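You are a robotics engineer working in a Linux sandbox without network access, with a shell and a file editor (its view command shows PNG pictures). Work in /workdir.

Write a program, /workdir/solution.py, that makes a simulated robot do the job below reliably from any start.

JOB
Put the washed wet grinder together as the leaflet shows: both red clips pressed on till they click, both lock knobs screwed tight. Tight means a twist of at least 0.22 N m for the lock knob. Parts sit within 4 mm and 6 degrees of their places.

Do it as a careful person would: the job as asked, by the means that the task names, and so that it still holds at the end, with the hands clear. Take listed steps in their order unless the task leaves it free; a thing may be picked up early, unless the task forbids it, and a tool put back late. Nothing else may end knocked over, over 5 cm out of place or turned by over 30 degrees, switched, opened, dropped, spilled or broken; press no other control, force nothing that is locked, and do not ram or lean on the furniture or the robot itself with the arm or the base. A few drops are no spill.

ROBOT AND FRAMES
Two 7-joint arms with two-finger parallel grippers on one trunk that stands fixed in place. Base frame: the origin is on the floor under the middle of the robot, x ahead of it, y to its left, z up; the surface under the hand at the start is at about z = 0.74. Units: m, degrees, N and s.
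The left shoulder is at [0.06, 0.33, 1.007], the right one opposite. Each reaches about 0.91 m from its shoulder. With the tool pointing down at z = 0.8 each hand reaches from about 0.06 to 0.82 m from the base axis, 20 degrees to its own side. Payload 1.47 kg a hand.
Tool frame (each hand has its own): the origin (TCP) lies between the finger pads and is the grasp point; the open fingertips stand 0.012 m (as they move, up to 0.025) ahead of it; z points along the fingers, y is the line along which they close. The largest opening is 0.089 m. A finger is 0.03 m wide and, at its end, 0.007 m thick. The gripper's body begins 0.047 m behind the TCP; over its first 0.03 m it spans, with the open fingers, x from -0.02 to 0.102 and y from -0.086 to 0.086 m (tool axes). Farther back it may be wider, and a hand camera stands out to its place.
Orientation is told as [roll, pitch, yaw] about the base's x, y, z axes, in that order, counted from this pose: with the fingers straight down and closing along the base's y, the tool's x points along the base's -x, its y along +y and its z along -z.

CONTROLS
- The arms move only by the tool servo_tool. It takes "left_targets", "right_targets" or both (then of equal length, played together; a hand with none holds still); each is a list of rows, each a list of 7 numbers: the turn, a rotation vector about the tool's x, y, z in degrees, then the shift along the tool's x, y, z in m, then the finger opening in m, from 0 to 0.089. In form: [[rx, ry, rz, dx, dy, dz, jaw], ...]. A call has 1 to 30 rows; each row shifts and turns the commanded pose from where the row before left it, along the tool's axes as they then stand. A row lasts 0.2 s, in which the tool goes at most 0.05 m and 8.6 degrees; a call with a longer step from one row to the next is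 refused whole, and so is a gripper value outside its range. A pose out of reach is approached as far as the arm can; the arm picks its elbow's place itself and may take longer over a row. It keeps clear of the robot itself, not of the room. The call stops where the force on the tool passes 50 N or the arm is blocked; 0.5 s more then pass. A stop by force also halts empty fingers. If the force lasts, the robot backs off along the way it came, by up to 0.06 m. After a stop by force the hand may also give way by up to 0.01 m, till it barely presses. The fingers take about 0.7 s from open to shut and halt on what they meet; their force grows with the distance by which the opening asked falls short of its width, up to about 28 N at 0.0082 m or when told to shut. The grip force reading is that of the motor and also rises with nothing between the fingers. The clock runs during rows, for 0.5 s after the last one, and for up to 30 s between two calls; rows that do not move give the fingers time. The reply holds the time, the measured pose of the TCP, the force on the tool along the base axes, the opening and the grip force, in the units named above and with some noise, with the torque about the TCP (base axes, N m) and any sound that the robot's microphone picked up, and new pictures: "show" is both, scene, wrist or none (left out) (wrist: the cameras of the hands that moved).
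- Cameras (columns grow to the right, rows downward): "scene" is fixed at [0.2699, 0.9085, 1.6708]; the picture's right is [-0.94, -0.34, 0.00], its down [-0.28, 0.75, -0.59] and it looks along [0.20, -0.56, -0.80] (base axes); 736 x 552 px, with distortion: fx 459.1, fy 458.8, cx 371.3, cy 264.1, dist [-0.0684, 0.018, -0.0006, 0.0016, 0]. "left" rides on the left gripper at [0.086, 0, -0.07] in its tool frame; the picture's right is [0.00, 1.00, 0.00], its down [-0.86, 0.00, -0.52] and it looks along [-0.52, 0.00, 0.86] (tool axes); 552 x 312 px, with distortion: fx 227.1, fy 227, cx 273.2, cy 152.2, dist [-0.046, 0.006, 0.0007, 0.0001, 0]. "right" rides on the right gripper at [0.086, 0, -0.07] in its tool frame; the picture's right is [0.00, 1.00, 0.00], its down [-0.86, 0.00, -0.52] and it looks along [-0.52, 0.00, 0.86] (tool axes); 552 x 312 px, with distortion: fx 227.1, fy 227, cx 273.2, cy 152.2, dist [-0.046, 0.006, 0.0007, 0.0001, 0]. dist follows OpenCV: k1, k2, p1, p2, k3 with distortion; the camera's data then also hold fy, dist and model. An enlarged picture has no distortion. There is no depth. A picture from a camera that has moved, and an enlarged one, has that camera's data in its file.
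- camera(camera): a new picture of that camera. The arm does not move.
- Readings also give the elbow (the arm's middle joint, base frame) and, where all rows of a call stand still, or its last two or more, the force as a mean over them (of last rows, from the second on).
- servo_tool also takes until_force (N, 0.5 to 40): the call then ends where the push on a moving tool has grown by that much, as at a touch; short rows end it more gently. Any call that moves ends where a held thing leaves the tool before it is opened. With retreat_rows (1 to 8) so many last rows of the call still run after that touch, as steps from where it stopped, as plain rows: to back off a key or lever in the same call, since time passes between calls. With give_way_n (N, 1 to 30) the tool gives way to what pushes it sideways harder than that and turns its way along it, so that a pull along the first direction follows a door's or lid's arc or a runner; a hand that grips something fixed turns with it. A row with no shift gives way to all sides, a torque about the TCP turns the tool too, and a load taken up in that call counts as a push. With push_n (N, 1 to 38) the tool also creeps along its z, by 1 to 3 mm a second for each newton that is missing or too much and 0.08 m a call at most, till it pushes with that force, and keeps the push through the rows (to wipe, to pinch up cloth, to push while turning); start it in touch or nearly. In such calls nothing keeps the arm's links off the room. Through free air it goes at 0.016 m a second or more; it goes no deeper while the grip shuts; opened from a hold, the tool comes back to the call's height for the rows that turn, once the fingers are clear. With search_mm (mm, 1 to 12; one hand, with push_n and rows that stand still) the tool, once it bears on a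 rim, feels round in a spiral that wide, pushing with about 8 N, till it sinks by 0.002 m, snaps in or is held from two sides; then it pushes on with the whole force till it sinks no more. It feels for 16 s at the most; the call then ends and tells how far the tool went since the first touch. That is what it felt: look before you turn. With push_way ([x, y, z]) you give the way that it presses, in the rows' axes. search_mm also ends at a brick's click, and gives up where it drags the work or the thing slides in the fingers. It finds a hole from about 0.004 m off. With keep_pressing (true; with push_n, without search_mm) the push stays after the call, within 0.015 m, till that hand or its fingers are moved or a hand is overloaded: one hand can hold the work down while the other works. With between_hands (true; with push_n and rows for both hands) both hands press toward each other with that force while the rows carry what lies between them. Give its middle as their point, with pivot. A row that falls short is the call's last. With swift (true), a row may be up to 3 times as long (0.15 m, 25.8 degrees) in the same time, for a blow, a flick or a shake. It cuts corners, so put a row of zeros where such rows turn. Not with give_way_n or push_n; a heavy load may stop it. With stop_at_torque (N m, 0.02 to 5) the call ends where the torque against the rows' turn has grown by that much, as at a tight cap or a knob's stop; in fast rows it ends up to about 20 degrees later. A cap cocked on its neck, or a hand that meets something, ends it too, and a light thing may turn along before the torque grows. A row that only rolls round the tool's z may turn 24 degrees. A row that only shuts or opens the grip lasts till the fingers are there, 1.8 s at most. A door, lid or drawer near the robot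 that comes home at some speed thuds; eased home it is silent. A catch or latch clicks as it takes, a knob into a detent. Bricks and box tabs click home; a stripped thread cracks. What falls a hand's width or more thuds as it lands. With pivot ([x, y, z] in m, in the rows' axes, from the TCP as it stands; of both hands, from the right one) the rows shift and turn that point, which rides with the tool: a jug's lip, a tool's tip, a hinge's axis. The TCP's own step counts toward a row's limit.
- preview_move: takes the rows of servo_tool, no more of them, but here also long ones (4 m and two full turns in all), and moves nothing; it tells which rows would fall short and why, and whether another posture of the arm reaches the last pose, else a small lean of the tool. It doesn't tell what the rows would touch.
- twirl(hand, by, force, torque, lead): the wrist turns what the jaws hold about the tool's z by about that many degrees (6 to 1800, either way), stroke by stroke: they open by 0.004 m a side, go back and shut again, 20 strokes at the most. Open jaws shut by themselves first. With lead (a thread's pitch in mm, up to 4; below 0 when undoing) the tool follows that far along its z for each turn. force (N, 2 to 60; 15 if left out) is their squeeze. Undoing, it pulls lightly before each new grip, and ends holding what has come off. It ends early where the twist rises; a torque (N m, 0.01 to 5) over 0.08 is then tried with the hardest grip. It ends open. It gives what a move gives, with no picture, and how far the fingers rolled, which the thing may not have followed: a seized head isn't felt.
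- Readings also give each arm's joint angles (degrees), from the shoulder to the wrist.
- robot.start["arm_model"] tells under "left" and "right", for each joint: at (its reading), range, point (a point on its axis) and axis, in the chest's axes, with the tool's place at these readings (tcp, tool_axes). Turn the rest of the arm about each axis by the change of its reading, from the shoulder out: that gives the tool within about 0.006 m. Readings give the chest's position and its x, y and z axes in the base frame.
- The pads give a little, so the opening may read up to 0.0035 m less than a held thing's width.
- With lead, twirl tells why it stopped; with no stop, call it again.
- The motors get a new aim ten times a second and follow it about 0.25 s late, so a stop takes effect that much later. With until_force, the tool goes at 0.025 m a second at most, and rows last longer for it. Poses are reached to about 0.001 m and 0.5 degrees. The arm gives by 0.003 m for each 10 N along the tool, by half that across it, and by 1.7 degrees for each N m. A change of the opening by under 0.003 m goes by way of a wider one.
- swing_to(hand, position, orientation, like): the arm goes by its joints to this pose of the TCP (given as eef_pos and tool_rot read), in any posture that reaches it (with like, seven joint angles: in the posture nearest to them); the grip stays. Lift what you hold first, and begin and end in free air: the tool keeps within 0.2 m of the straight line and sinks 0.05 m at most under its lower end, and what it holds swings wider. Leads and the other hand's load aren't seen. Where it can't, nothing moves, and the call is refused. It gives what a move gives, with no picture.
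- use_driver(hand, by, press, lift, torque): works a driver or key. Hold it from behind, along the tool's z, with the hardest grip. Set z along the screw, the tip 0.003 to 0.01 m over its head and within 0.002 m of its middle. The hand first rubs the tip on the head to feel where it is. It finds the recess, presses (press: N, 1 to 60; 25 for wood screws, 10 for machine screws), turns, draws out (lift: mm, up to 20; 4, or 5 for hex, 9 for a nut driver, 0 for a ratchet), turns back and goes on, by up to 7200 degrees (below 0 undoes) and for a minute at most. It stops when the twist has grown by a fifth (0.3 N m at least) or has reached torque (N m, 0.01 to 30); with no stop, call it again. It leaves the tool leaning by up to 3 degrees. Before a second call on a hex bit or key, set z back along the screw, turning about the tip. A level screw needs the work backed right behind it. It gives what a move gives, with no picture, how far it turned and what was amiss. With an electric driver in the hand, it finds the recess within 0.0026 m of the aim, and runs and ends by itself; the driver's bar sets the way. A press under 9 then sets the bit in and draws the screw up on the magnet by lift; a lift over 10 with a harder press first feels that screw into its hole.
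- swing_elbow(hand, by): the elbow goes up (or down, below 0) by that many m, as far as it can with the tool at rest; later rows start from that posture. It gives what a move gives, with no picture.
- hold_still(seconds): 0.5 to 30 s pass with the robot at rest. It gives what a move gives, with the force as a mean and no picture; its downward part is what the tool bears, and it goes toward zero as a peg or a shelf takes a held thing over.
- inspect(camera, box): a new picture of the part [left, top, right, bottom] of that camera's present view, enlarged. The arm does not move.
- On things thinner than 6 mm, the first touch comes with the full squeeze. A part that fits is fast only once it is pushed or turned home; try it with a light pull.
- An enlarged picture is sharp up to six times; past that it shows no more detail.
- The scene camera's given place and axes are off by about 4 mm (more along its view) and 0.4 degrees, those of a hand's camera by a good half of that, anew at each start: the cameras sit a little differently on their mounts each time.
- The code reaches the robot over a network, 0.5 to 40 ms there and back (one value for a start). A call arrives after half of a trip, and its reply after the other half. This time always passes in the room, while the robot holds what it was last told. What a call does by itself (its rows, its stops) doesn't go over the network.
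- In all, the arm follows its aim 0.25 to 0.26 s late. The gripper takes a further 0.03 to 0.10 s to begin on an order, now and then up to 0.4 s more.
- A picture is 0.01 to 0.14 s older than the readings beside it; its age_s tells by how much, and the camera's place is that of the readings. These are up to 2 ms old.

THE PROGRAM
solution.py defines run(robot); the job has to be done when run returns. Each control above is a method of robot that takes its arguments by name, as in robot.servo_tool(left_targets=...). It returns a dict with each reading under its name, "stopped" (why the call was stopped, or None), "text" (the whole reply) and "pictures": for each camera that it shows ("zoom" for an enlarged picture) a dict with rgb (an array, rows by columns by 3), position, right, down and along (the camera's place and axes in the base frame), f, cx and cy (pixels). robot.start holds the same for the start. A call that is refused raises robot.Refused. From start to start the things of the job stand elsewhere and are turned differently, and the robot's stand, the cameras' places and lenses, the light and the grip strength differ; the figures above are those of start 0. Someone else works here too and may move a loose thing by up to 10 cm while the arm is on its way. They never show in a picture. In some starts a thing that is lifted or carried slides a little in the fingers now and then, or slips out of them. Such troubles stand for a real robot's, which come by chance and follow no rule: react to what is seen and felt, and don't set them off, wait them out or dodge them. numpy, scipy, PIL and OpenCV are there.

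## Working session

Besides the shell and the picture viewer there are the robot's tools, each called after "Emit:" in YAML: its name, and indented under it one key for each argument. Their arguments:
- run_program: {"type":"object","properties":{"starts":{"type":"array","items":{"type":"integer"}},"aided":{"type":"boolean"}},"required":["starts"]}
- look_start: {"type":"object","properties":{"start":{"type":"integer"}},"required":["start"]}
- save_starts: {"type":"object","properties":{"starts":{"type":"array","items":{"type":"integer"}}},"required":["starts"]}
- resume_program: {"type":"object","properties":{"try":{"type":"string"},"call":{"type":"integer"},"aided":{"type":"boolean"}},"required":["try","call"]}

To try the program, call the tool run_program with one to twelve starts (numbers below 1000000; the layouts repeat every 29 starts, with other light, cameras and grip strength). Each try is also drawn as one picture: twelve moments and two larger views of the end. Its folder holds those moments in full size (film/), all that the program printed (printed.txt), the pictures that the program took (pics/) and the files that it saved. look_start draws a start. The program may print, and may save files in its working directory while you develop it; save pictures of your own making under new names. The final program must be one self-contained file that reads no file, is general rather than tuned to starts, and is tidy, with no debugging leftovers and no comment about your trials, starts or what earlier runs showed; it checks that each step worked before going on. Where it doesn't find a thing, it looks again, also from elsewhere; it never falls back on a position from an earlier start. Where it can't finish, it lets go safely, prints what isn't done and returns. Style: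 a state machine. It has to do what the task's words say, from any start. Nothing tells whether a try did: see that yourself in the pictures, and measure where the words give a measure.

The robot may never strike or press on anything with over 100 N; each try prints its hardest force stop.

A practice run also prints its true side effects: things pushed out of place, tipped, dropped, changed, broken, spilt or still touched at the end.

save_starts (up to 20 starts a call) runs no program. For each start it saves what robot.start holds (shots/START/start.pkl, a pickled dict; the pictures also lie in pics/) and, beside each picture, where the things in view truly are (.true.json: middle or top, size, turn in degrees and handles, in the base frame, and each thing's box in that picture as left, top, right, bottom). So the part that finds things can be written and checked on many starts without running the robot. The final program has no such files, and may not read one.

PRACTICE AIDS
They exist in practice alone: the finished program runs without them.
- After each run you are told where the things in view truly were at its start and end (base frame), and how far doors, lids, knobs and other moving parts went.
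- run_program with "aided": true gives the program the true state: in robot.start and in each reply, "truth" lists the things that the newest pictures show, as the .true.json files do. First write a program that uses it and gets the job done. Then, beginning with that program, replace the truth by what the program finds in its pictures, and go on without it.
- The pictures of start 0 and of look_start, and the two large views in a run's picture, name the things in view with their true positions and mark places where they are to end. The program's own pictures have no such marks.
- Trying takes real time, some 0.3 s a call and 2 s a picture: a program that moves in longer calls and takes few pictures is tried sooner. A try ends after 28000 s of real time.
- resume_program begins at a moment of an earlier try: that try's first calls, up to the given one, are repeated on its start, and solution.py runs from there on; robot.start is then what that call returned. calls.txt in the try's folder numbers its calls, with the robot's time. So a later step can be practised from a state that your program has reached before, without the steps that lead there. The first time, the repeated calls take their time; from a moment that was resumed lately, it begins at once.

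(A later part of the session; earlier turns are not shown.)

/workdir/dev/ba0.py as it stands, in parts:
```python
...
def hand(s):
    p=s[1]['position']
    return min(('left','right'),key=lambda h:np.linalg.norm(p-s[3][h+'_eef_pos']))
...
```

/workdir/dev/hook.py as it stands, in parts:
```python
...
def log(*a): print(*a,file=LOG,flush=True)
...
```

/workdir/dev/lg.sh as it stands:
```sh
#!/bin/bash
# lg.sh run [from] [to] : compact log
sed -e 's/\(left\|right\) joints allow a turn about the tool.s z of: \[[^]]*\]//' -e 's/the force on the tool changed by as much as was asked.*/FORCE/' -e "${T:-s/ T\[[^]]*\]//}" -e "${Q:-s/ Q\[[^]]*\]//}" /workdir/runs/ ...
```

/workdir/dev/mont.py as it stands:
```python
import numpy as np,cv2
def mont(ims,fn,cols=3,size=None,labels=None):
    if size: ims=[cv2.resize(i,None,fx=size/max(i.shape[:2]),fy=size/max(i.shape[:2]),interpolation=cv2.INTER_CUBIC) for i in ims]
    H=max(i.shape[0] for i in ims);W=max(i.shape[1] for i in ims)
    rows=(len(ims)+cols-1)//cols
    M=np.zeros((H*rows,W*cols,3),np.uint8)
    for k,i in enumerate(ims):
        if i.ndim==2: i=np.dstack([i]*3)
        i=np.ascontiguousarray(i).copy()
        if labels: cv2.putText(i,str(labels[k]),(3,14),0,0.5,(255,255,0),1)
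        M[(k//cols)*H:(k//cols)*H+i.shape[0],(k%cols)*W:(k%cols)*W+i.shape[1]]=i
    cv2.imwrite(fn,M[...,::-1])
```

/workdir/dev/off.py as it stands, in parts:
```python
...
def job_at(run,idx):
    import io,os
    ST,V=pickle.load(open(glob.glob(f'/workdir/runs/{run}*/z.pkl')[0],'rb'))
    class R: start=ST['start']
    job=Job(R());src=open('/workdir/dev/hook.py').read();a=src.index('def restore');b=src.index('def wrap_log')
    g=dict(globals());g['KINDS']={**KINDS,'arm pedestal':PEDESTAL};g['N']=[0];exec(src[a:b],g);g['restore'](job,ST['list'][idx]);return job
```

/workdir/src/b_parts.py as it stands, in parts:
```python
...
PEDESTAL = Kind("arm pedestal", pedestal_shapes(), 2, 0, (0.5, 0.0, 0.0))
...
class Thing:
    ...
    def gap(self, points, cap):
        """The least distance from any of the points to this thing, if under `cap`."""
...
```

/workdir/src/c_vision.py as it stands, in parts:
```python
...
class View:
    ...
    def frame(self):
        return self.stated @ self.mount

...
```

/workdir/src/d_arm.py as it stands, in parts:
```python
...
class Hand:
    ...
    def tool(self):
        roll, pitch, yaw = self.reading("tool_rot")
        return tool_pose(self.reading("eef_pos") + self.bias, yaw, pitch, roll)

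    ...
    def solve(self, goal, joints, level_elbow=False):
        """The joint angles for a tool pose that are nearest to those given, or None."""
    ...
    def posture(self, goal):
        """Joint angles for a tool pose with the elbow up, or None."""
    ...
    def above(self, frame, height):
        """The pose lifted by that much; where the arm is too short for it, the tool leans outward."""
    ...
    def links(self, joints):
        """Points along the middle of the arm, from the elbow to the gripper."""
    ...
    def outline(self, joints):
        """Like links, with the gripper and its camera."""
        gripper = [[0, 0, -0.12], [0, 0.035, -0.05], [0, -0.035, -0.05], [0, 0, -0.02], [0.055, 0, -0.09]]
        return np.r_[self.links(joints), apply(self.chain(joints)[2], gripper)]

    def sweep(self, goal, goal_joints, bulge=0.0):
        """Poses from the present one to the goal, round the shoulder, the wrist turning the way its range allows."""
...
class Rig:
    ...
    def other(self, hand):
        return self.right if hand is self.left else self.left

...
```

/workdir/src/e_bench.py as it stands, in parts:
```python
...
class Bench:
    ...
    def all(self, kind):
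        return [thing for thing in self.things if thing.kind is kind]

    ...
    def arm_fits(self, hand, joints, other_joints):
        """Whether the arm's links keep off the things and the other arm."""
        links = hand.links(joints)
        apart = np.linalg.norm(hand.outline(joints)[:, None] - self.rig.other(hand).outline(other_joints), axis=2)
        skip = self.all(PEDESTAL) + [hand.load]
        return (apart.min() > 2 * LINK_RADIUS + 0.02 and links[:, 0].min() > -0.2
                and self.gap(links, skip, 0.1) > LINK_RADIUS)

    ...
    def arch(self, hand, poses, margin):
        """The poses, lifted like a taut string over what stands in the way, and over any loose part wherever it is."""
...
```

Emit:
run_program:
  starts: [0,14]
  aided: true

```text
start 0: the program ran to its end; ended at 1317 s after 739 calls; force stops 0; side effects: none; picture: runs/022_start0/film.png
truly, at the start (base frame, m): black coupler middle [0.283, 0.078, 0.748], turned -94.0 degrees; grinder drum middle [0.319, 0.51, 0.795], turned -96.0 degrees; white bush middle [0.227, 0.139, 0.746], turned -31.0 degrees; roller cradle middle [0.301, -0.171, 0.799], turned -81.0 degrees; roller stone middle [0.634, 0.033, 0.768], turned 146.0 degrees; green wiper middle [0.216, 0.666, 0.762], turned -53.0 degrees; roller stone middle [0.483, -0.36, 0.768], turned -71.0 degrees; green wiper middle [0.553, 0.69, 0.762], turned -95.0 degrees; drum lid middle [0.574, 0.484, 0.752], turned -179.0 degrees; lock arm middle [0.594, -0.15, 0.746], turned -84.0 degrees; red clip middle [0.3, 0.287, 0.749], turned -77.0 degrees; red clip middle [0.403, -0.037, 0.749], turned -56.0 degrees; lock knob middle [0.351, -0.343, 0.751], turned 172.0 degrees; lock knob middle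 [0.451, -0.127, 0.751], turned -144.0 degrees; grinder base middle [0.45, 0.184, 0.864], turned -90.0 degrees
truly, at the end (base frame, m): black coupler middle [0.45, 0.23, 0.833], turned -180.0 degrees; grinder drum middle [0.45, 0.23, 0.882], turned -119.0 degrees; roller cradle middle [0.45, 0.23, 0.919], turned -89.0 degrees; roller stone middle [0.448, 0.279, 0.882], turned 91.0 degrees; green wiper middle [0.378, 0.233, 0.89], turned 92.0 degrees; roller stone middle [0.45, 0.182, 0.882], turned -89.0 degrees; green wiper middle [0.521, 0.227, 0.89], turned -89.0 degrees; drum lid middle [0.449, 0.231, 0.942], turned -177.0 degrees; lock arm middle [0.45, 0.142, 0.969], turned -90.0 degrees; red clip middle [0.448, 0.31, 0.922], turned -89.0 degrees; lock knob middle [0.417, 0.058, 0.986], turned 154.0 degrees; lock knob middle [0.483, 0.058, 0.986], turned -167.0 degrees
approach: there is no way to the roller cradle
approach: there is no way to the roller cradle
approach: there is no way to the roller cradle
The grinder is put together.
open seats 0 calls 739 real 2145 cpu 174

start 14: the program ran to its end; ended at 1180 s after 703 calls; force stops 0; side effects: none; picture: runs/022_start14/film.png
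truly, at the start (base frame, m): black coupler middle [0.417, 0.257, 0.748], turned -107.0 degrees; grinder drum middle [0.465, 0.495, 0.795], turned -99.0 degrees; white bush middle [0.425, 0.129, 0.746], turned -84.0 degrees; roller cradle middle [0.438, -0.152, 0.799], turned -92.0 degrees; roller stone middle [0.57, -0.087, 0.768], turned -79.0 degrees; green wiper middle [0.445, 0.691, 0.762], turned -73.0 degrees; roller stone middle [0.574, -0.185, 0.768], turned -79.0 degrees; green wiper middle [0.694, 0.684, 0.762], turned 171.0 degrees; drum lid middle [0.783, 0.46, 0.752], turned 2.0 degrees; lock arm middle [0.68, -0.184, 0.746], turned -90.0 degrees; red clip middle [0.385, 0.007, 0.749], turned 149.0 degrees; red clip middle [0.434, 0.195, 0.749], turned 91.0 degrees; lock knob middle [0.452, -0.43, 0.751], turned 109.0 degrees; lock knob middle [0.56, -0.368, 0.751], turned -137.0 degrees; grinder base middle [0.6, 0.134, 0.864], turned -90.0 degrees
truly, at the end (base frame, m): black coupler middle [0.6, 0.18, 0.833], turned -90.0 degrees; grinder drum middle [0.601, 0.181, 0.882], turned -101.0 degrees; white bush middle [0.601, 0.18, 0.86], turned -25.0 degrees; roller cradle middle [0.601, 0.18, 0.919], turned -91.0 degrees; roller stone middle [0.599, 0.132, 0.882], turned 89.0 degrees; green wiper middle [0.672, 0.174, 0.89], turned -92.0 degrees; roller stone middle [0.602, 0.229, 0.882], turned -91.0 degrees; green wiper middle [0.529, 0.186, 0.89], turned 89.0 degrees; drum lid middle [0.601, 0.181, 0.942], turned -44.0 degrees; lock arm middle [0.6, 0.091, 0.969], turned -90.0 degrees; red clip middle [0.599, 0.101, 0.922], turned 89.0 degrees; red clip middle [0.603, 0.259, 0.922], turned 88.0 degrees; lock knob middle [0.567, 0.008,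 0.986], turned 96.0 degrees; lock knob middle [0.405, -0.008, 0.751], turned -137.0 degrees
carry: stopped in row 8 (right hand): the held thing left the tool; the commanded pose is now the measured one
approach: the right hand has no way to its resting place
search: the right hand has no way to its resting place
approach: the right hand has no way to its resting place
search: the right hand has no way to its resting place
approach: the right hand has no way to its resting place
search: the right hand has no way to its resting place
search: the right hand has no way to its resting place
search: the right hand has no way to its resting place
search: the right hand has no way to its resting place
Not done: lock knob
open seats 1 calls 703 real 1914 cpu 223
```

```bash
cd /workdir; cat > dev/sum.sh <<'EOF'
#!/bin/bash
# sum.sh run : one block per part
grep -E "PLAN|SETBACK|ERROR|Error|measure_|shortfall|left at|heard|twirl|calibrate .*s " /workdir/runs/$1*/log.txt | sed -e 's/ T\[[^]]*\]//' -e 's/ Q\[[^]]*\]//' -e 's/ [0-9.]*s / /' -e 's/measure_//' -e 's/ l0.0 tilt/ t/' -e 's/ l0.0//g' | cut -c1-${W:-170}
EOF
chmod +x dev/sum.sh; dev/sum.sh 022_start0
```

```text
 calibrate True [0.47 0.81 0.84 0.91 0.5  0.83 0.47 0.84 0.83 0.85 0.34 0.8 ] mount [0.5 -0.6 -1.1][-0.3 0.2 -0.2] base [450.4 230.5 0.2] h-90.0 true [450.0 229.0 0.0] h-
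 calibrate True [0.34 0.8  0.81 0.9  0.51 0.82 0.52 0.82 0.8  0.77 0.56 0.83] mount [1.9 0.6 -2.8][0.2 0.2 0.1] base [450.4 230.5 0.2] h-90.0 true [450.0 229.0 0.0] h-90.
 PLAN black coupler left cost 1.8 pitch 0  from [283.5 78.2 -0.0] h85.7 to [450.5 230.5 85.2] h-0.0
 grip [284.1 77.3 -0.0] h86.6 true [284.0 77.0 0.0] h-93.0 t0
 slide [0.74 0.76] slide [0.0 -0.0 0.0][0.0 -0.0 0.0] at [449.8 230.6 119.5] h-0.2 l0.3 true [449.0 230.0 119.0] h180.0 t0
 support [0.77 0.63 0.89 0.91] [450.6 230.7 0.2] h-90.0 true [450.0 229.0 0.0] h-90.0 t0
 shortfall 0.1
 left at [450.3 230.6 85.3] h-0.1 l0.4 off [-0.2 -0.1 0.1][0.1 -0.3 -0.1]
 fitted [0.85] [450.6 229.9 84.7] h-0.4 l0.3 true [450.0 229.0 85.0] h-180.0 t0
 PLAN grinder drum left cost 0.7 pitch 0  from [319.6 510.0 -0.0] h158.7 to [450.5 230.5 87.2] h135.0
 grip [320.5 510.9 -0.0] h159.3 true [320.0 510.0 0.0] h-95.0 t0
 slide [0.66 0.66] slide [-0.0 0.0 0.0][0.0 -0.0 0.0] at [420.9 259.3 193.8] h134.9 l57.7 true [388.0 291.0 88.0] h-127.0 t58
 support [0.3  0.54] [450.3 231.1 0.0] h-90.0 true [450.0 229.0 0.0] h-90.0 t0
 shortfall -0.2
 left at [450.1 231.7 87.1] h135.0 l0.3 off [0.5 -0.2 0.0][-0.2 0.0 -0.0]
 fitted [0.72] [449.9 231.2 86.6] h134.3 l0.3 true [449.0 231.0 87.0] h-120.0 t0
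 PLAN white bush left cost 5.0 pitch 0  from [227.5 139.9 -0.0] h-0.5 to [450.5 230.5 114.2] h-0.0
 grip [228.4 140.3 0.0] h-0.5 true [228.0 139.0 0.0] h-30.0 t0
 slide [0.77 0.78] slide [-0.0 -0.0 0.0][0.0 0.0 -0.0] at [450.9 230.4 177.8] h-0.1 l0.3 true [451.0 230.0 178.0] h-30.0 t1
 support [0.75 0.37 0.71 0.45] [449.8 231.0 86.7] h-90.0 true [449.0 231.0 87.0] h-120.0 t0
 shortfall -0.1
 left at [449.7 230.1 113.7] h-0.0 l0.3 off [-0.1 -1.0 -0.1][-0.1 -0.1 0.0]
 fitted [0.87] [449.8 230.5 113.7] h0.1 l0.4 true [449.0 230.0 114.0] h-14.0 t0
 PLAN roller cradle left cost 0.8 pitch 12  from [301.7 -170.7 -0.0] h98.9 to [449.8 231.0 119.7] h90.0
!! SETBACK there is no way to the roller cradle
 PLAN roller cradle left cost 0.8 pitch 12  from [300.7 -170.6 0.0] h98.6 to [449.8 231.0 119.7] h90.0
!! SETBACK there is no way to the roller cradle
 PLAN roller cradle left cost 0.8 pitch 12  from [301.6 -169.9 0.0] h98.6 to [449.8 231.0 119.7] h90.0
!! SETBACK there is no way to the roller cradle
 PLAN roller cradle left cost 0.9 pitch 12  from [301.5 -171.1 0.0] h98.5 to [449.8 231.0 119.7] h90.0
 grip [300.7 -169.9 -0.1] h98.4 l0.1 true [300.0 -170.0 0.0] h-82.0 t0
 slide [0.68 0.69] slide [0.0 -0.0 0.0][0.0 -0.0 0.0] at [447.3 230.7 172.5] h90.3 l0.3 true [447.0 230.0 172.0] h-90.0 t0
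 support [0.8  0.75] [450.1 230.9 86.7] h-90.0 true [450.0 230.0 87.0] h-120.0 t0
 shortfall -0.0
 left at [449.6 231.2 119.7] h90.2 l0.3 off [0.3 0.5 -0.0][-0.0 0.0 0.3]
 fitted [0.64] [449.6 230.9 119.9] h90.2 l0.3 true [449.0 231.0 120.0] h-90.0 t0
 PLAN roller stone right cost 4.0 pitch 0  from [484.8 -360.9 0.0] h109.2 to [450.2 181.9 113.8] h90.2
 grip [483.8 -361.1 0.1] h108.6 true [484.0 -360.0 0.0] h-71.0 t0
 slide [0.51 0.56] slide [1.0 -0.2 1.0][-0.1 -0.6 0.2] at [450.8 182.5 181.0] h90.3 l0.6 true [451.0 182.0 180.0] h-90.0 t0
 support [0.73 0.79 0.75 0.82] [449.0 231.3 121.5] h90.3 true [449.0 231.0 120.0] h-90.0 t0
 shortfall -0.5
 left at [449.8 182.8 115.1] h90.3 l0.4 off [0.5 -0.5 -0.5][0.2 0.2 -0.1]
 fitted [0.63] [449.6 182.3 114.1] h90.4 l0.5 true [450.0 183.0 114.0] h-90.0 t0
 PLAN roller stone right cost 4.9 pitch 0 RELAY from [634.3 32.9 -0.0] h146.6 to [312.1 -110.7 0.0] h135.0
 grip [633.9 34.2 0.2] h146.3 l0.1 true [635.0 33.0 0.0] h146.0 t0
 slide [0.57 0.6 ] slide [-0.0 0.0 0.0][-0.0 0.0 -0.0] at [312.2 -110.8 21.7] h134.7 l0.3 true [313.0 -112.0 21.0] h135.0 t0
 shortfall 0.3
 left at [312.5 -111.1 0.3] h135.2 l0.3 off [-0.6 0.0 0.3][-0.1 0.2 0.2]
 PLAN roller stone left cost 2.4 pitch 0  from [313.5 -111.0 0.0] h135.4 to [448.7 280.2 115.5] h90.3
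 grip [313.6 -111.1 -0.1] h135.5 true [313.0 -112.0 0.0] h135.0 t0
 slide [0.45 0.53 0.41 0.33 0.03 0.53 0.35] slide [0.4 -0.3 -0.9][-0.1 0.0 0.2] at [450.6 281.4 179.4] h90.4 l0.3 true [450.0 280.0 180.0] h90.0 t0
 support [0.68 0.77 0.71 0.84] [449.4 231.2 120.4] h90.6 l0.1 true [449.0 231.0 120.0] h-89.0 t0
 shortfall -1.3
 left at [448.7 280.3 113.3] h90.9 l0.3 off [0.1 0.2 -1.3][0.0 0.1 0.2]
 fitted [0.69] [448.8 279.9 112.6] h90.3 l0.7 true [448.0 279.0 114.0] h90.0 t0
 PLAN red clip left cost 3.9 pitch 12  from [404.8 -36.7 -0.0] h123.3 to [448.6 310.3 173.6] h90.6 l0.1
 grip [403.6 -36.1 -0.0] h124.3 true [403.0 -37.0 0.0] h-56.0 t0
 slide [0.91 0.94] slide [-0.0 0.0 0.0][0.0 0.0 0.0] at [447.8 310.2 204.6] h90.3 l0.4 true [447.0 309.0 205.0] h-90.0 t0
 support [0.68 0.71 0.75 0.72] [449.6 231.3 120.6] h90.7 l0.1 true [449.0 231.0 120.0] h-89.0 t0
  449 t629 servo l n11 {'until_force': 6} p[449.0 303.5 202.0] F[0.5 -0.4 1.0] w26.7 g28 heard: snap | stopped in row 11 (left hand): the force on the tool changed by as 
 shortfall -1.8
 left at [449.4 310.4 171.8] h90.8 l0.4 off [-0.1 -0.9 -1.7][0.0 -0.2 0.2]
 fitted [0.88] [448.5 309.4 172.9] h90.4 l1.8 true [448.0 309.0 173.0] h-90.0 t0
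 PLAN red clip right cost 8.1 pitch 12 RELAY from [300.7 290.6 -0.0] h102.5 to [387.1 -60.7 0.0] h-135.0
 grip [303.4 288.0 0.0] h102.6 true [300.0 287.0 0.0] h-78.0 t1
 slide [0.8  0.84] slide [0.0 0.4 0.1][0.6 0.0 0.1] at [389.0 -61.2 20.4] h-134.9 l0.6 true [391.0 -64.0 20.0] h45.0 t1
 shortfall -0.0
 left at [387.2 -60.5 -0.0] h-134.9 l0.4 off [-0.2 -0.1 -0.0][-0.0 -0.2 0.1]
 PLAN red clip left cost 3.0 pitch 12  from [388.3 -61.9 0.0] h-134.3 to [450.4 152.0 173.6] h90.7 l0.1
 grip [389.1 -62.3 -0.0] h-135.0 true [389.0 -63.0 0.0] h45.0 t0
 slide [0.77 0.77] slide [0.0 0.0 0.0][-0.0 0.0 -0.0] at [451.6 152.2 204.8] h90.7 l0.3 true [452.0 151.0 205.0] h-89.0 t0
 support [0.54 0.53 0.61 0.59] [449.6 230.0 120.4] h90.6 l0.1 true [449.0 230.0 120.0] h-89.0 t0
  513 t729 servo l n11 {'until_force': 6} p[451.5 158.8 203.9] F[-0.8 0.4 1.8] w27.4 g28 heard: snap | stopped in row 11 (left hand): the force on the tool changed by as 
 shortfall -2.8
 left at [450.8 150.5 170.7] h90.7 l0.4 off [-0.3 -0.3 -2.8][-0.2 -0.2 0.1]
 fitted [0.83] [450.6 151.7 173.3] h90.5 l0.6 true [450.0 151.0 173.0] h-89.0 t0
 PLAN green wiper left cost 1.6 pitch 0  from [542.6 695.0 -0.0] h-95.1 to [509.6 230.6 127.8] h-89.4 l0.1
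 grip [542.6 693.9 -0.0] h-95.4 true [542.5 694.0 1.0] h-95.0 t0
 slide [0.54 0.57] slide [-0.0 -0.0 0.0][-0.0 0.0 0.0] at [509.1 230.6 175.5] h-89.7 l0.3 true [508.9 230.8 176.0] h-89.0 t0
 support [0.67 0.76 0.65 0.76] [449.5 231.0 120.0] h90.7 l0.1 true [449.0 231.0 120.0] h-89.0 t0
 shortfall -2.2
 left at [509.0 232.0 125.1] h-89.2 l0.4 off [-0.3 -0.5 -2.2][0.3 -0.0 0.1]
 fitted [0.73] [512.3 231.6 127.9] h-88.7 l2.8 true [508.9 231.8 126.0] h-89.0 t1
 PLAN green wiper left cost 2.9 pitch 0  from [205.4 662.5 -0.0] h-53.5 to [389.6 230.3 127.4] h90.7 l0.1
 grip [204.6 663.6 0.0] h-54.0 true [203.4 663.8 0.0] h-53.0 t0
 slide [0.78 0.78] slide [-0.0 -0.0 0.0][0.0 -0.0 0.0] at [390.5 231.5 176.2] h90.9 l0.3 true [390.1 229.2 176.0] h91.0 t0
 support [0.65 0.75 0.67 0.72] [449.5 231.0 120.4] h91.1 l0.8 true [450.0 230.0 119.0] h-89.0 t1
 shortfall -2.6
 left at [390.4 229.9 126.2] h91.3 l1.1 off [0.1 -0.8 -2.5][0.3 -0.1 0.2]
 fitted [0.74] [390.6 229.5 127.8] h92.0 l0.6 true [390.2 228.4 128.0] h92.0 t0
 PLAN drum lid left cost 0.3 pitch 0  from [574.4 483.7 0.0] h-2.1 to [450.1 230.9 189.7] h-0.0
 grip [575.3 483.7 0.1] h-1.8 l0.1 true [574.0 483.0 0.0] h-179.0 t0
 slide [0.71 0.7 ] slide [0.0 -0.0 0.0][0.0 -0.0 0.0] at [449.3 232.6 258.8] h0.0 l0.3 true [448.0 232.0 258.0] h-177.0 t0
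 support [] [450.1 230.9 86.7] h-90.0 true [450.0 230.0 87.0] h-119.0 t0
 shortfall 0.1
 left at [450.1 231.5 189.8] h-0.0 l0.3 off [0.1 0.5 0.1][-0.0 -0.1 0.0]
 fitted [0.81] [449.9 231.5 190.1] h-0.2 l0.4 true [449.0 231.0 190.0] h-177.0 t0
 PLAN lock arm right cost 1.5 pitch 0  from [585.6 -60.9 -0.0] h-84.6 to [450.5 230.5 222.2] h-90.0
 grip [585.7 -63.8 0.1] h-84.7 true [586.4 -62.8 0.0] h-85.0 t0
 slide [0.84 0.86] slide [0.0 0.0 0.0][-0.0 0.0 0.0] at [452.0 229.9 270.8] h-90.3 l0.4 true [452.0 230.5 270.0] h-90.0 t0
 support [0.79 0.78] [450.1 230.1 0.3] h-90.1 true [450.0 229.0 0.0] h-90.0 t0
 shortfall 0.2
 left at [450.1 229.0 222.4] h-90.1 l0.3 off [1.2 -0.0 0.0][0.1 -0.1 -0.0]
 fitted [0.82] [449.8 230.9 222.6] h-90.1 l0.6 true [450.0 229.5 221.0] h-90.0 t0
 PLAN lock knob left cost 0.6 pitch 0  from [452.4 -127.1 0.0] h5.1 to [483.4 58.5 235.3] h-0.0
 grip [450.4 -127.2 0.0] h4.8 true [450.0 -128.0 0.0] h-144.0 t2
 slide [0.57 0.58] slide [-0.0 -0.0 0.0][-0.0 -0.0 -0.0] at [482.8 58.2 270.0] h0.2 l0.3 true [483.0 57.0 270.0] h-148.0 t2
 support [0.72 0.69 0.72 0.65] [450.3 230.1 0.3] h-90.0 l0.1 true [450.0 229.0 0.0] h-90.0 t0
 shortfall 5.1
 slide [0.53 0.54] slide [-0.0 -0.0 0.0][-0.0 -0.0 -0.0] at [482.5 57.7 248.4] h0.1 l0.4 true [482.0 57.0 248.0] h-149.0 t2
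 slide [0.54 0.57] slide [-0.0 -0.0 0.0][-0.0 0.0 -0.0] at [483.1 57.1 248.2] h0.1 l0.5 true [483.0 56.0 248.0] h-149.0 t1
 slide [0.52 0.57] slide [0.2 -0.2 0.3][0.1 -0.4 -0.3] at [483.4 58.6 242.7] h-0.2 l0.5 true [483.0 58.0 243.0] h-148.0 t0
 shortfall -0.8
  693 t1012 twirl l n0 {'by': 1800, 'force': 15, 'torque': 0.31, 'lead': 1.25} p[483.8 58.4 270.6] F[-0.2 0.1 0.0] w48.7 g0 fingers rolled: 940.0 | strokes: 6
  694 t1074 twirl l n0 {'by': 1800, 'force': 15, 'torque': 0.31, 'lead': 1.25} p[483.8 58.2 267.4] F[-0.1 0.0 -0.2] w48.7 g0 fingers rolled: 900.0 | strokes: 6
  695 t1116 twirl l n0 {'by': 1800, 'force': 15, 'torque': 0.31, 'lead': 1.25} p[484.0 59.0 265.6] F[0.2 0.8 -0.1] w48.7 g0 fingers rolled: 312.0 | strokes: 5 | stopped: 
 left at [485.3 60.0 235.6] h-0.1 l1.3 off [2.0 1.6 0.1][0.7 -1.1 -0.0]
 fitted [0.56] [484.1 59.1 234.8] h-0.7 l0.8 true [483.0 58.0 235.0] h-167.0 t0
 PLAN lock knob right cost 2.5 pitch 0  from [352.5 -344.2 0.0] h-3.5 to [417.4 58.6 235.3] h-0.0
 grip [351.5 -344.4 0.0] h-3.7 true [352.0 -343.0 0.0] h171.0 t2
 slide [0.46 0.54 0.22 0.54 0.06 0.45 0.54] slide [0.4 0.3 1.0][-1.0 -0.4 0.2] at [417.9 59.1 272.5] h0.2 l0.7 true [418.0 60.0 271.0] h175.0 t2
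 support [0.71 0.59 0.73 0.64] [449.9 230.2 0.6] h-90.0 true [450.0 229.0 0.0] h-90.0 t0
 shortfall -0.4
  731 t1222 twirl r n0 {'by': 1800, 'force': 15, 'torque': 0.31, 'lead': 1.25} p[417.1 58.1 268.6] F[0.0 0.2 0.9] w48.6 g0 fingers rolled: 1100.0 | strokes: 7
  732 t1284 twirl r n0 {'by': 1800, 'force': 15, 'torque': 0.31, 'lead': 1.25} p[416.7 57.5 265.7] F[-0.1 0.0 -0.7] w47.6 g0 fingers rolled: 900.0 | strokes: 6
  733 t1309 twirl r n0 {'by': 1800, 'force': 15, 'torque': 0.31, 'lead': 1.25} p[415.8 59.1 265.0] F[0.2 -1.1 -0.2] w45.9 g0 fingers rolled: 143.0 | strokes: 3 | stopped:
 left at [415.8 59.7 235.5] h0.0 l0.5 off [-1.2 1.4 -0.2][0.4 0.3 0.0]
 fitted [0.62] [416.9 58.7 236.2] h0.1 l0.7 true [417.0 58.0 235.0] h154.0 t0
```

View /workdir/runs/022_start0/film.png

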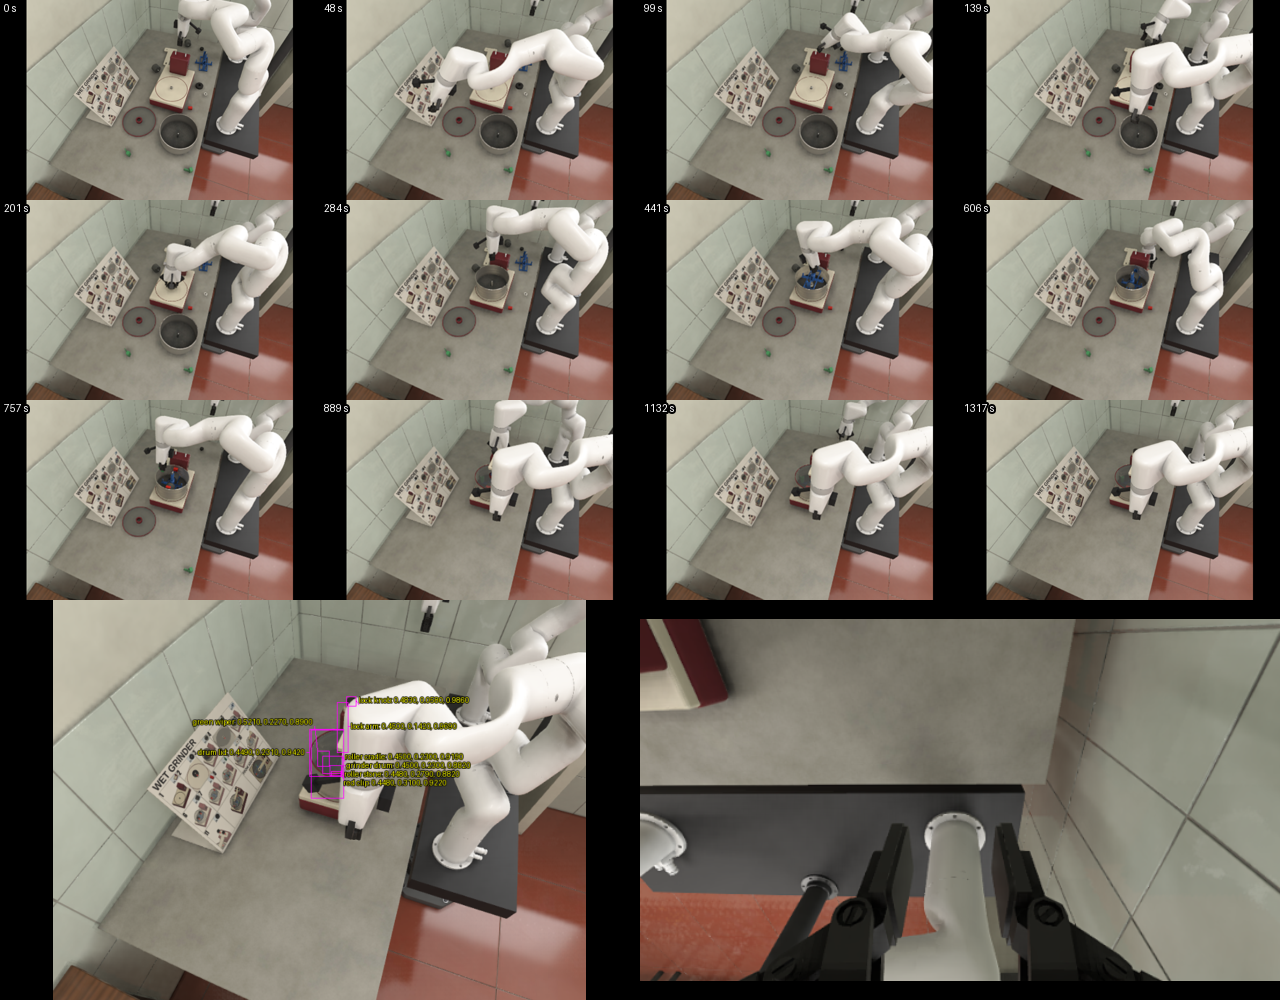

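```bash
cd /workdir; W=150 dev/sum.sh 022_start14 | grep -v "^ grip\|^ support\|left at"; grep -n "left the tool" runs/022_start14/log.txt | cut -c1-60; grep twirl runs/022_start0/log.txt | sed -n '3p;6p' | cut -c60-600
```

```text
 calibrate True [0.42 0.83 0.84 0.89 0.48 0.83 0.52 0.84 0.8  0.83 0.33 0.81] mount [-1.0 -1.8 -2.1][0.1 -0.1 0.0] base [600.1 178.8 0.1] h-90.0 true 
 calibrate True [0.4  0.82 0.83 0.83 0.48 0.83 0.78 0.8 ] mount [0.4 -1.1 -5.5][0.2 -0.2 0.2] base [600.1 178.8 0.1] h-90.0 true [600.0 179.0 0.0] h-9
 PLAN black coupler left cost 2.5 pitch 12  from [416.7 255.4 -0.0] h-16.5 to [600.1 178.8 85.1] h-0.0
 PLAN black coupler left cost 3.2 pitch 0  from [434.5 331.7 0.0] h81.2 to [600.1 178.8 85.1] h90.0
 slide [0.82 0.83] slide [-0.0 -0.0 0.0][-0.0 0.0 -0.0] at [598.0 180.2 120.6] h89.9 l0.3 true [598.0 182.0 121.0] h-90.0 t0
 shortfall -0.1
 fitted [0.85] [599.6 179.1 84.9] h90.5 l0.3 true [600.0 180.0 85.0] h-90.0 t0
 PLAN grinder drum left cost 0.8 pitch 0  from [464.9 493.5 -0.0] h136.6 to [600.1 178.8 87.1] h135.0
 slide [0.49 0.58] slide [0.0 -0.2 -0.6][0.1 0.1 -0.2] at [576.4 204.7 194.3] h134.8 l58.1 true [544.0 239.0 74.0] h-115.0 t58
 shortfall -0.7
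 fitted [0.72] [600.9 179.8 86.6] h134.9 l0.3 true [601.0 181.0 87.0] h-101.0 t0
 PLAN white bush left cost 3.7 pitch 0  from [424.3 127.3 -0.0] h1.9 to [600.1 178.8 114.1] h60.0
 slide [0.81 0.81] slide [-0.0 -0.0 0.0][0.0 0.0 0.0] at [598.7 178.5 177.7] h59.9 l0.4 true [599.0 180.0 178.0] h-24.0 t1
 shortfall 0.4
 fitted [0.84] [601.4 179.3 113.9] h59.1 l0.4 true [601.0 180.0 114.0] h-24.0 t0
 PLAN roller cradle left cost 0.0 pitch 0  from [437.6 -153.5 -0.0] h88.5 to [601.2 179.9 119.8] h90.0
 slide [0.66 0.67] slide [-0.0 -0.0 0.0][-0.0 0.0 -0.0] at [601.1 180.8 173.0] h89.7 l0.3 true [601.0 182.0 173.0] h-90.0 t0
 shortfall 0.4
 fitted [0.69] [600.8 180.2 120.4] h90.2 l0.3 true [601.0 181.0 120.0] h-90.0 t0
 PLAN roller stone right cost 5.0 pitch 0 RELAY from [573.9 -185.3 -0.0] h101.0 to [404.3 -132.0 0.0] h90.0
!! SETBACK stopped in row 8 (right hand): the held thing left the tool; the commanded pose is now the measured one
 PLAN roller stone left cost 4.3 pitch 0  from [542.2 -189.2 -0.0] h101.1 to [601.0 229.0 113.6] h90.2 l0.1
 slide [0.28 0.54 0.61] slide [-0.0 0.1 -2.9][-0.0 -0.7 -0.0] at [601.9 230.7 175.9] h90.3 l0.9 true [602.0 231.0 171.0] h-90.0 t76
 shortfall -1.2
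 fitted [0.68] [601.5 228.4 112.3] h90.4 l0.8 true [601.0 229.0 107.0] h-90.0 t75
 PLAN roller stone right cost 7.3 pitch 12 RELAY from [571.3 -86.3 0.0] h100.5 to [404.3 -132.0 0.0] h135.0
 slide [0.47 0.62] slide [-1.0 -0.4 1.0][-0.1 0.2 -0.8] at [405.5 -132.6 22.3] h134.4 l0.4 true [406.0 -132.0 21.0] h-46.0 t0
 shortfall 1.1
 PLAN roller stone left cost 2.8 pitch 0  from [404.2 -131.9 0.0] h134.8 to [601.0 131.2 114.1] h-89.6 l0.1
 slide [0.49 0.54 0.4  0.52 0.07 0.53 0.33] slide [0.3 0.1 -0.7][0.0 0.3 -0.1] at [602.4 131.5 178.6] h-89.8 l0.4 true [602.0 133.0 179.0] h90.0 t1
 shortfall -0.8
 fitted [0.63] [599.8 130.2 112.8] h-90.4 l0.4 true [600.0 132.0 114.0] h90.0 t0
 PLAN red clip left cost 2.1 pitch 0  from [384.1 5.7 -0.0] h150.0 to [600.7 101.4 173.3] h89.8 l0.2
 slide [0.74 0.8 ] slide [0.1 -0.4 -0.2][0.0 1.7 -0.0] at [601.3 101.1 204.7] h89.6 l1.8 true [599.0 102.0 205.0] h89.0 t0
  413 t639 servo l n11 {'until_force': 6} p[597.3 101.7 200.6] F[0.2 -1.0 1.9] w26.7 g28 heard: snap | stopped in row 11 (left hand): the force on the
 shortfall -1.8
 fitted [0.81] [598.6 100.4 173.4] h88.9 l2.8 true [599.0 102.0 173.0] h89.0 t0
 PLAN red clip right cost 7.0 pitch 12 RELAY from [433.2 193.7 -0.0] h91.3 to [404.3 -7.0 0.0] h45.0
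 slide [0.11 0.37 0.36 0.16 0.04 0.36 0.36] slide [-0.0 -1.1 -1.2][-3.5 0.0 -0.6] at [404.9 -7.3 21.2] h44.2 l3.4 true [403.0 -2.0 21.0] h43.0 t3
 shortfall -0.9
 PLAN red clip left cost 2.0 pitch 0  from [402.1 -3.3 0.0] h44.6 to [601.5 259.7 172.9] h89.2
 slide [0.83 0.89] slide [-0.3 0.0 0.2][0.0 1.8 -0.0] at [601.2 259.2 204.5] h89.3 l1.5 true [601.0 260.0 205.0] h89.0 t1
  476 t734 servo l n11 {'until_force': 6} p[602.7 258.3 202.1] F[0.0 -1.4 1.4] w26.8 g28 heard: snap | stopped in row 11 (left hand): the force on the
 shortfall -1.6
 fitted [0.88] [603.0 259.6 172.1] h87.8 l2.1 true [603.0 260.0 173.0] h88.0 t0
 PLAN green wiper left cost 1.6 pitch 0  from [432.1 689.7 -0.0] h-72.4 to [660.8 178.7 127.7] h-91.5 l0.1
 slide [0.57 0.58] slide [0.0 -0.0 0.0][0.0 -0.0 0.0] at [658.3 177.3 177.4] h-91.7 l0.4 true [658.3 179.6 177.0] h-93.0 t0
 shortfall -1.9
 fitted [0.7] [662.6 177.9 128.6] h-92.4 l2.4 true [660.2 180.4 127.0] h-92.0 t0
 PLAN green wiper left cost 5.4 pitch 12  from [699.8 694.0 -0.0] h171.9 to [540.8 181.4 127.5] h88.6 l0.1
 slide [0.57 0.57] slide [-0.0 -0.0 0.0][0.0 -0.0 0.0] at [540.4 182.1 177.0] h88.5 l0.4 true [540.8 182.6 177.0] h88.0 t0
 shortfall -3.0
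 fitted [0.78] [541.7 181.7 128.9] h88.8 l1.1 true [540.8 181.6 128.0] h88.0 t0
 PLAN drum lid left cost 1.2 pitch 12  from [783.1 459.1 0.0] h-0.2 to [601.1 179.8 189.5] h-45.0 l0.1
 slide [0.8 0.8] slide [-0.0 0.0 0.0][-0.0 0.0 0.0] at [600.2 181.3 259.1] h-45.2 l0.3 true [600.0 183.0 259.0] h-43.0 t0
 shortfall 0.6
 fitted [0.79] [601.0 179.4 189.9] h-45.0 l0.4 true [601.0 181.0 190.0] h-44.0 t0
 PLAN lock arm right cost 2.5 pitch 12  from [679.8 -95.9 -0.0] h-89.9 to [600.1 178.8 222.1] h-90.0
 slide [0.79 0.9 ] slide [-1.3 -0.0 1.0][0.1 -0.0 0.0] at [598.9 180.0 270.3] h-90.0 l0.3 true [599.0 179.5 269.0] h-90.0 t0
 shortfall 1.7
 fitted [0.83] [600.0 178.5 222.8] h-90.0 l0.5 true [600.0 177.5 222.0] h-90.0 t0
 PLAN lock knob right cost 2.1 pitch 0  from [452.9 -432.0 -0.0] h-5.2 to [567.0 6.8 235.2] h-0.0
 slide [0.64 0.67] slide [0.0 -0.0 0.0][-0.0 0.0 0.0] at [566.4 6.6 270.4] h0.1 l0.3 true [566.0 6.0 270.0] h114.0 t1
 shortfall -1.9
  641 t1001 twirl r n0 {'by': 1800, 'force': 15, 'torque': 0.31, 'lead': 1.25} p[567.9 7.5 269.9] F[-1.2 0.7 0.2] w48.4 g0 fingers rolled: 960.0 | str
  642 t1062 twirl r n0 {'by': 1800, 'force': 15, 'torque': 0.31, 'lead': 1.25} p[567.1 7.2 267.5] F[-0.2 0.1 -0.2] w45.6 g0 fingers rolled: 890.0 | st
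  643 t1098 twirl r n0 {'by': 1800, 'force': 15, 'torque': 0.31, 'lead': 1.25} p[568.2 6.0 265.4] F[0.2 -0.7 0.3] w46.5 g0 fingers rolled: 323.0 | str
 fitted [0.54] [568.0 5.8 238.5] h0.4 l0.7 true [567.0 8.0 235.0] h96.0 t0
 fitted [0.44] [567.6 6.8 236.7] h0.0 l0.8 true [567.0 8.0 235.0] h96.0 t0
 PLAN lock knob right cost 5.7 pitch 0 RELAY from [561.6 -368.4 0.0] h5.9 to [404.3 -7.0 0.0] h5.9
 slide [0.61 0.65] slide [0.0 -0.6 0.9][0.2 0.5 -0.0] at [405.0 -8.6 23.9] h5.9 l0.7 true [405.0 -9.0 22.0] h-137.0 t1
 shortfall 1.2
 PLAN lock knob left cost 3.2 pitch 0  from [405.3 -7.8 0.0] h5.9 to [633.0 6.8 235.2] h-0.0
!! SETBACK the right hand has no way to its resting place
!! SETBACK the right hand has no way to its resting place
 PLAN lock knob left cost 3.2 pitch 0  from [405.1 -7.3 0.0] h5.9 to [633.0 6.8 235.2] h-0.0
!! SETBACK the right hand has no way to its resting place
!! SETBACK the right hand has no way to its resting place
 PLAN lock knob left cost 3.3 pitch 0  from [405.1 -7.3 0.0] h5.9 to [633.0 6.8 235.2] h-0.0
!! SETBACK the right hand has no way to its resting place
!! SETBACK the right hand has no way to its resting place
!! SETBACK the right hand has no way to its resting place
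!! SETBACK the right hand has no way to its resting place
!! SETBACK the right hand has no way to its resting place
345:  277 t440 servo r n9  p[458.5 -138.5 120.5] F[-0.5 1.4 
346:!! SETBACK stopped in row 8 (right hand): the held thing
0.31, 'lead': 1.25} p[484.0 59.0 265.6] F[0.2 0.8 -0.1] T[-4.0 2.0 -2.0] w48.7 g0 Q[12.6 5.4 21.3 104.5 -2.6 70.4 -109.9] fingers rolled: 312.0 | strokes: 5 | stopped: the twist at the wrist rose to the torque asked for
0.31, 'lead': 1.25} p[415.8 59.1 265.0] F[0.2 -1.1 -0.2] T[2.0 -1.0 -1.0] w45.9 g0 Q[33.4 10.1 15.6 99.0 -3.2 71.2 97.5] fingers rolled: 143.0 | strokes: 3 | stopped: the twist at the wrist rose to the torque asked for
```

```bash
cd /workdir; export OMP_NUM_THREADS=1 OPENBLAS_NUM_THREADS=1; Q=s/zzz// dev/lg.sh 022_start14 334 366; grep -n "== \(approach\|choose\|search\|recover\)" runs/022_start14/log.txt | tail -24 | head -8;  grep -n "no way" -B4 runs/022_start0/log.txt | head -8 | cut -c1-200; grep -n "no way" -B8 runs/022_start14/log.txt | head -12 | cut -c1-200
```

```text
  269 t431 servo r n12 {'until_force': 7} p[574.6 -182.4 90.0] F[0.0 0.2 -0.1] w73.9 g0 Q[9.5 22.4 7.1 112.0 -3.8 45.7 97.8] 
  270 t431 servo r n1  p[574.4 -182.4 89.8] F[0.8 -0.4 0.0] w73.9 g0 Q[9.5 22.3 7.1 112.1 -3.8 45.6 97.8] 
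 sight_closely 0.2s roller stone 0.57 q0.57 m0.1 s1.00 [573.9 -184.5 0.0] h100.9 l0.0 true [574.0 -185.0 0.0] h-79.0 l0.0 tilt0
== take #48 n271 real 665 cpu 138
  272 t434 servo r n12 {'until_force': 7} p[574.8 -183.7 43.2] F[-0.1 0.7 0.2] w73.9 g0 Q[10.0 27.5 6.2 113.2 -4.6 39.4 98.2] 
  273 t436 servo r n1  p[574.8 -183.9 43.2] F[0.1 -0.4 0.6] w55.9 g28 Q[10.0 27.5 6.2 113.2 -4.6 39.4 98.2] 
  274 t437 servo r n1  p[574.8 -183.9 43.2] F[0.2 -0.1 -0.1] w55.9 g28 Q[10.0 27.5 6.2 113.2 -4.6 39.4 98.2] 
 measure_grip 0.1s [575.0 -184.4 0.2] h101.4 l0.0 true [575.0 -184.0 0.0] h-79.0 l0.0 tilt0
== lift #49 n275 real 672 cpu 138
  276 t438 servo r n4  p[575.3 -184.9 67.3] F[0.7 -0.6 -3.7] w55.9 g28 Q[9.8 24.7 6.4 112.8 -4.0 42.6 97.7] 
== carry #50 n276 real 674 cpu 138
  277 t440 servo r n9  p[458.5 -138.5 120.5] F[-0.5 1.4 -0.3] w0.0 g21 Q[15.9 3.5 9.9 132.4 -1.1 43.6 113.1] stopped in row 8 (right hand): the held thing left the tool; the commanded pose is now the measured one
!! SETBACK stopped in row 8 (right hand): the held thing left the tool; the commanded pose is now the measured one
== recover #51 n277 real 677 cpu 138
  278 t442 servo r n3  p[461.3 -140.6 121.0] F[0.1 0.1 -0.1] w0.0 g22 Q[15.8 3.5 9.7 132.2 -1.2 43.6 113.1] 
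  279 t443 servo r n1  p[461.3 -140.6 121.0] F[-0.4 0.2 -1.0] w63.1 g0 Q[15.8 3.5 9.7 132.2 -1.2 43.6 113.1] 
  280 t446 servo r n10 {'until_force': 10} p[462.5 -141.1 166.1] F[-0.1 -1.1 0.9] w63.1 g0 Q[15.6 -0.8 9.7 128.9 -0.1 51.2 112.1] 
  281 t447 servo r n4  p[462.2 -141.0 196.7] F[-0.5 0.1 -0.4] w63.1 g0 Q[15.6 -3.3 9.7 126.2 0.4 56.2 111.7] 
== search #52 n281 real 684 cpu 138
  282 t449 servo r n7  p[398.1 -232.8 255.0] F[-0.1 0.5 -0.7] w63.1 g0 Q[8.3 -24.2 6.9 135.8 3.0 68.2 138.2] 
  283 t450 servo r n1  p[398.3 -232.5 255.1] F[0.1 0.2 -1.1] w63.1 g0 Q[8.3 -24.1 6.9 135.7 2.9 68.2 138.1] 
  284 t451 servo r n1  p[398.3 -232.5 255.0] F[0.1 -0.6 0.5] w89.0 g0 Q[8.3 -24.1 6.9 135.7 2.9 68.2 138.1] 
 sight_closely 0.2s roller stone 0.56 q0.56 m0.9 s1.00 [571.3 -86.3 0.0] h100.5 l0.0 true [570.0 -87.0 0.0] h-79.0 l0.0 tilt0
 sight_closely 0.1s lock knob 0.56 q0.56 m0.4 s1.00 [561.6 -368.4 0.0] h5.2 l0.0 true [560.0 -368.0 0.0] h-137.0 l0.0 tilt0
 sight_closely 0.7s roller stone 0.47 q0.47 m0.8 s1.00 [542.2 -189.2 -0.0] h101.1 l0.0 true [541.0 -189.0 -4.0] h-79.0 l0.0 tilt80
 scan 3.1s []

    red clip 0.83 [384.1 5.7 -0.0] h150.0 l0.0 true [385.0 7.0 0.0] h149.0 l0.0 tilt0
    red clip 0.82 [433.2 193.7 -0.0] h91.3 l0.0 true [434.0 195.0 0.0] h91.0 l0.0 tilt0
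    green wiper 0.71 [432.1 689.7 -0.0] h-72.4 l0.0 true [432.1 692.3 0.0] h-73.0 l0.0 tilt0
    drum lid 0.87 [783.1 459.1 0.0] h-0.2 l0.0 true [783.0 460.0 0.0] h2.0 l0.0 tilt0
    green wiper 0.63 [699.8 694.0 -0.0] h171.9 l0.0 true [700.8 695.1 0.0] h171.0 l0.0 tilt0
    leaflet 0.67 [802.4 92.6 -0.0] h-102.2 l0.0 true [804.6 95.1 0.0] h-102.0 l0.0 tilt0
855:== choose #166 n652 real 1798 cpu 200
857:== approach #167 n652 real 1802 cpu 204
893:== choose #176 n677 real 1852 cpu 205
895:== approach #177 n677 real 1853 cpu 206
897:== recover #178 n677 real 1854 cpu 208
902:== search #179 n681 real 1861 cpu 208
909:== recover #180 n682 real 1866 cpu 210
910:== search #181 n682 real 1866 cpu 210
255-== choose #33 n226 real 499 cpu 83
256- PLAN 2s roller cradle left cost 0.8 pitch 12  from [301.7 -170.7 -0.0] h98.9 l0.0 to [449.8 231.0 119.7] h90.0 l0.0
257-== approach #34 n226 real 501 cpu 85
258-  227 t325 servo l n1  p[450.1 230.2 192.1] F[0.0 0.1 0.2] T[-1.0 2.0 -1.0] w30.6 g0 Q[19.0 -10.9 -4.5 134.7 -0.8 55.6 -74.8] 
259:!! SETBACK there is no way to the roller cradle
--
295-== approach #38 n245 real 538 cpu 93
296-  246 t349 servo r n7  p[331.4 -328.8 360.2] F[-0.1 -0.2 -0.2] T[1.0 0.0 2.0] w88.7 g0 Q[13.1 -40.3 -8.3 129.3 -5.2 90.7 6.9] 
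888-  675 t1141 servo r n6 {'until_force': 10} p[404.2 -5.0 57.2] F[-0.4 0.2 -0.2] T[0.0 0.0 -1.0] w39.5 g0 Q[40.7 16.4 2.9 127.6 -2.4 36.1 99.6] 
889-  676 t1143 servo r n4  p[404.2 -6.8 88.1] F[-0.7 -0.3 -0.1] T[0.0 -4.0 1.0] w39.5 g0 Q[40.4 12.4 3.0 127.0 -1.9 40.7 99.1] 
890- left at [405.5 -7.1 1.2] h5.9 l0.3 off [1.2 -0.2 1.2][-0.2 -0.0 0.0]
891-== verify #175 n676 real 1851 cpu 205
892- sight_closely 0.2s lock knob 0.60 q0.60 m1.4 s1.00 [405.3 -7.8 0.0] h5.1 l0.0 true [405.0 -8.0 0.0] h-137.0 l0.0 tilt0
893-== choose #176 n677 real 1852 cpu 205
894- PLAN 1s lock knob left cost 3.2 pitch 0  from [405.3 -7.8 0.0] h5.9 l0.0 to [633.0 6.8 235.2] h-0.0 l0.0
895-== approach #177 n677 real 1853 cpu 206
896:!! SETBACK the right hand has no way to its resting place
897-== recover #178 n677 real 1854 cpu 208
898-  678 t1146 servo l n3  p[329.5 550.1 360.1] F[0.0 -0.4 -0.2] T[2.0 0.0 3.0] w47.2 g0 Q[-16.2 -26.1 -17.5 118.7 -7.6 86.4 -31.7] 
899-  679 t1147 servo l n1  p[329.5 550.1 360.1] F[1.0 0.5 0.3] T[1.0 -2.0 1.0] w47.2 g0 Q[-16.2 -26.1 -17.5 118.7 -7.6 86.4 -31.7] 
```

```bash
cd /workdir; export OMP_NUM_THREADS=1 OPENBLAS_NUM_THREADS=1; cat > /tmp/t8.py <<'EOF'
exec(open('/workdir/dev/off.py').read())
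def why(b,h,goal):
    gj=h.posture(goal);print('goal joints',None if gj is None else np.degrees(gj).round(),'now',np.degrees(h.joints).round(),h.tool[:3,3].round(3))
    for margin,bulge in itertools.product((0.03,0.014),(0,-0.08,0.07,-0.16)):
        P=b.arch(h,h.sweep(goal,gj,bulge),margin)
        if not P: print(margin,bulge,'arch none');continue
        j=h.joints;oj=b.rig.other(h).joints;msg='ok'
        for c,f in enumerate(P):
            j=h.solve(f,j)
            if j is None: msg=f'ik {c}/{len(P)} {f[:3,3].round(3)}';break
            if c>1 and not b.arm_fits(h,j,oj):
                apart=np.linalg.norm(h.outline(j)[:,None]-b.rig.other(h).outline(oj),axis=2).min()
                msg=f'fit {c}/{len(P)} {f[:3,3].round(3)} apart {apart:.3f} gap {b.gap(h.links(j),b.all(PEDESTAL),0.1):.3f}';break
        print(margin,bulge,msg)
if __name__=='__main__':
    job=job_at('022_start14',177);why(job.bench,job.rig.right,job.rig.right.park)
    job=job_at('022_start0',35);mv=job.move;why(job.bench,mv.hand,mv.hand.above(mv.thing.frame@mv.grip,mv.depth+0.072))
    print(job.rig.right.tool[:3,3],np.degrees(job.rig.right.joints).round())
EOF
python3 /tmp/t8.py
```

```text
goal joints [  0. -40.   0. 129.  -0.  91.   0.] now [ 40.  12.   3. 127.  -2.  41.  99.] [ 0.404 -0.007  0.828]
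0.03 0 fit 15/24 [ 0.385 -0.251  1.013] apart 0.628 gap 0.055
0.03 -0.08 fit 10/26 [ 0.341 -0.198  0.941] apart 0.581 gap 0.052
0.03 0.07 fit 20/26 [ 0.396 -0.288  1.07 ] apart 0.648 gap 0.060
0.03 -0.16 fit 8/30 [ 0.308 -0.182  0.905] apart 0.566 gap 0.047
0.014 0 fit 15/24 [ 0.385 -0.251  1.013] apart 0.628 gap 0.055
0.014 -0.08 fit 10/26 [ 0.341 -0.198  0.941] apart 0.581 gap 0.052
0.014 0.07 fit 21/26 [ 0.381 -0.3    1.066] apart 0.650 gap 0.057
0.014 -0.16 fit 8/30 [ 0.308 -0.182  0.905] apart 0.566 gap 0.047
goal joints [ 63.   9.   0. 112.   5.  49. -21.] now [ 19. -11.  -4. 135.  -1.  56. -75.] [0.45  0.23  0.932]
0.03 0 fit 22/25 [ 0.317 -0.153  0.967] apart 0.134 gap 0.100
0.03 -0.08 fit 24/26 [ 0.301 -0.168  0.958] apart 0.130 gap 0.100
0.03 0.07 fit 21/26 [ 0.358 -0.146  0.979] apart 0.136 gap 0.100
0.03 -0.16 fit 28/30 [ 0.301 -0.168  0.958] apart 0.130 gap 0.100
0.014 0 fit 22/25 [ 0.317 -0.153  0.965] apart 0.135 gap 0.100
0.014 -0.08 fit 24/26 [ 0.301 -0.168  0.958] apart 0.130 gap 0.100
0.014 0.07 fit 21/26 [ 0.358 -0.146  0.975] apart 0.139 gap 0.100
0.014 -0.16 fit 28/30 [ 0.301 -0.168  0.958] apart 0.130 gap 0.100
[ 0.32866491 -0.32981208  1.09887469] [ 13. -41.  -8. 130.  -5.  91.   7.]
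```

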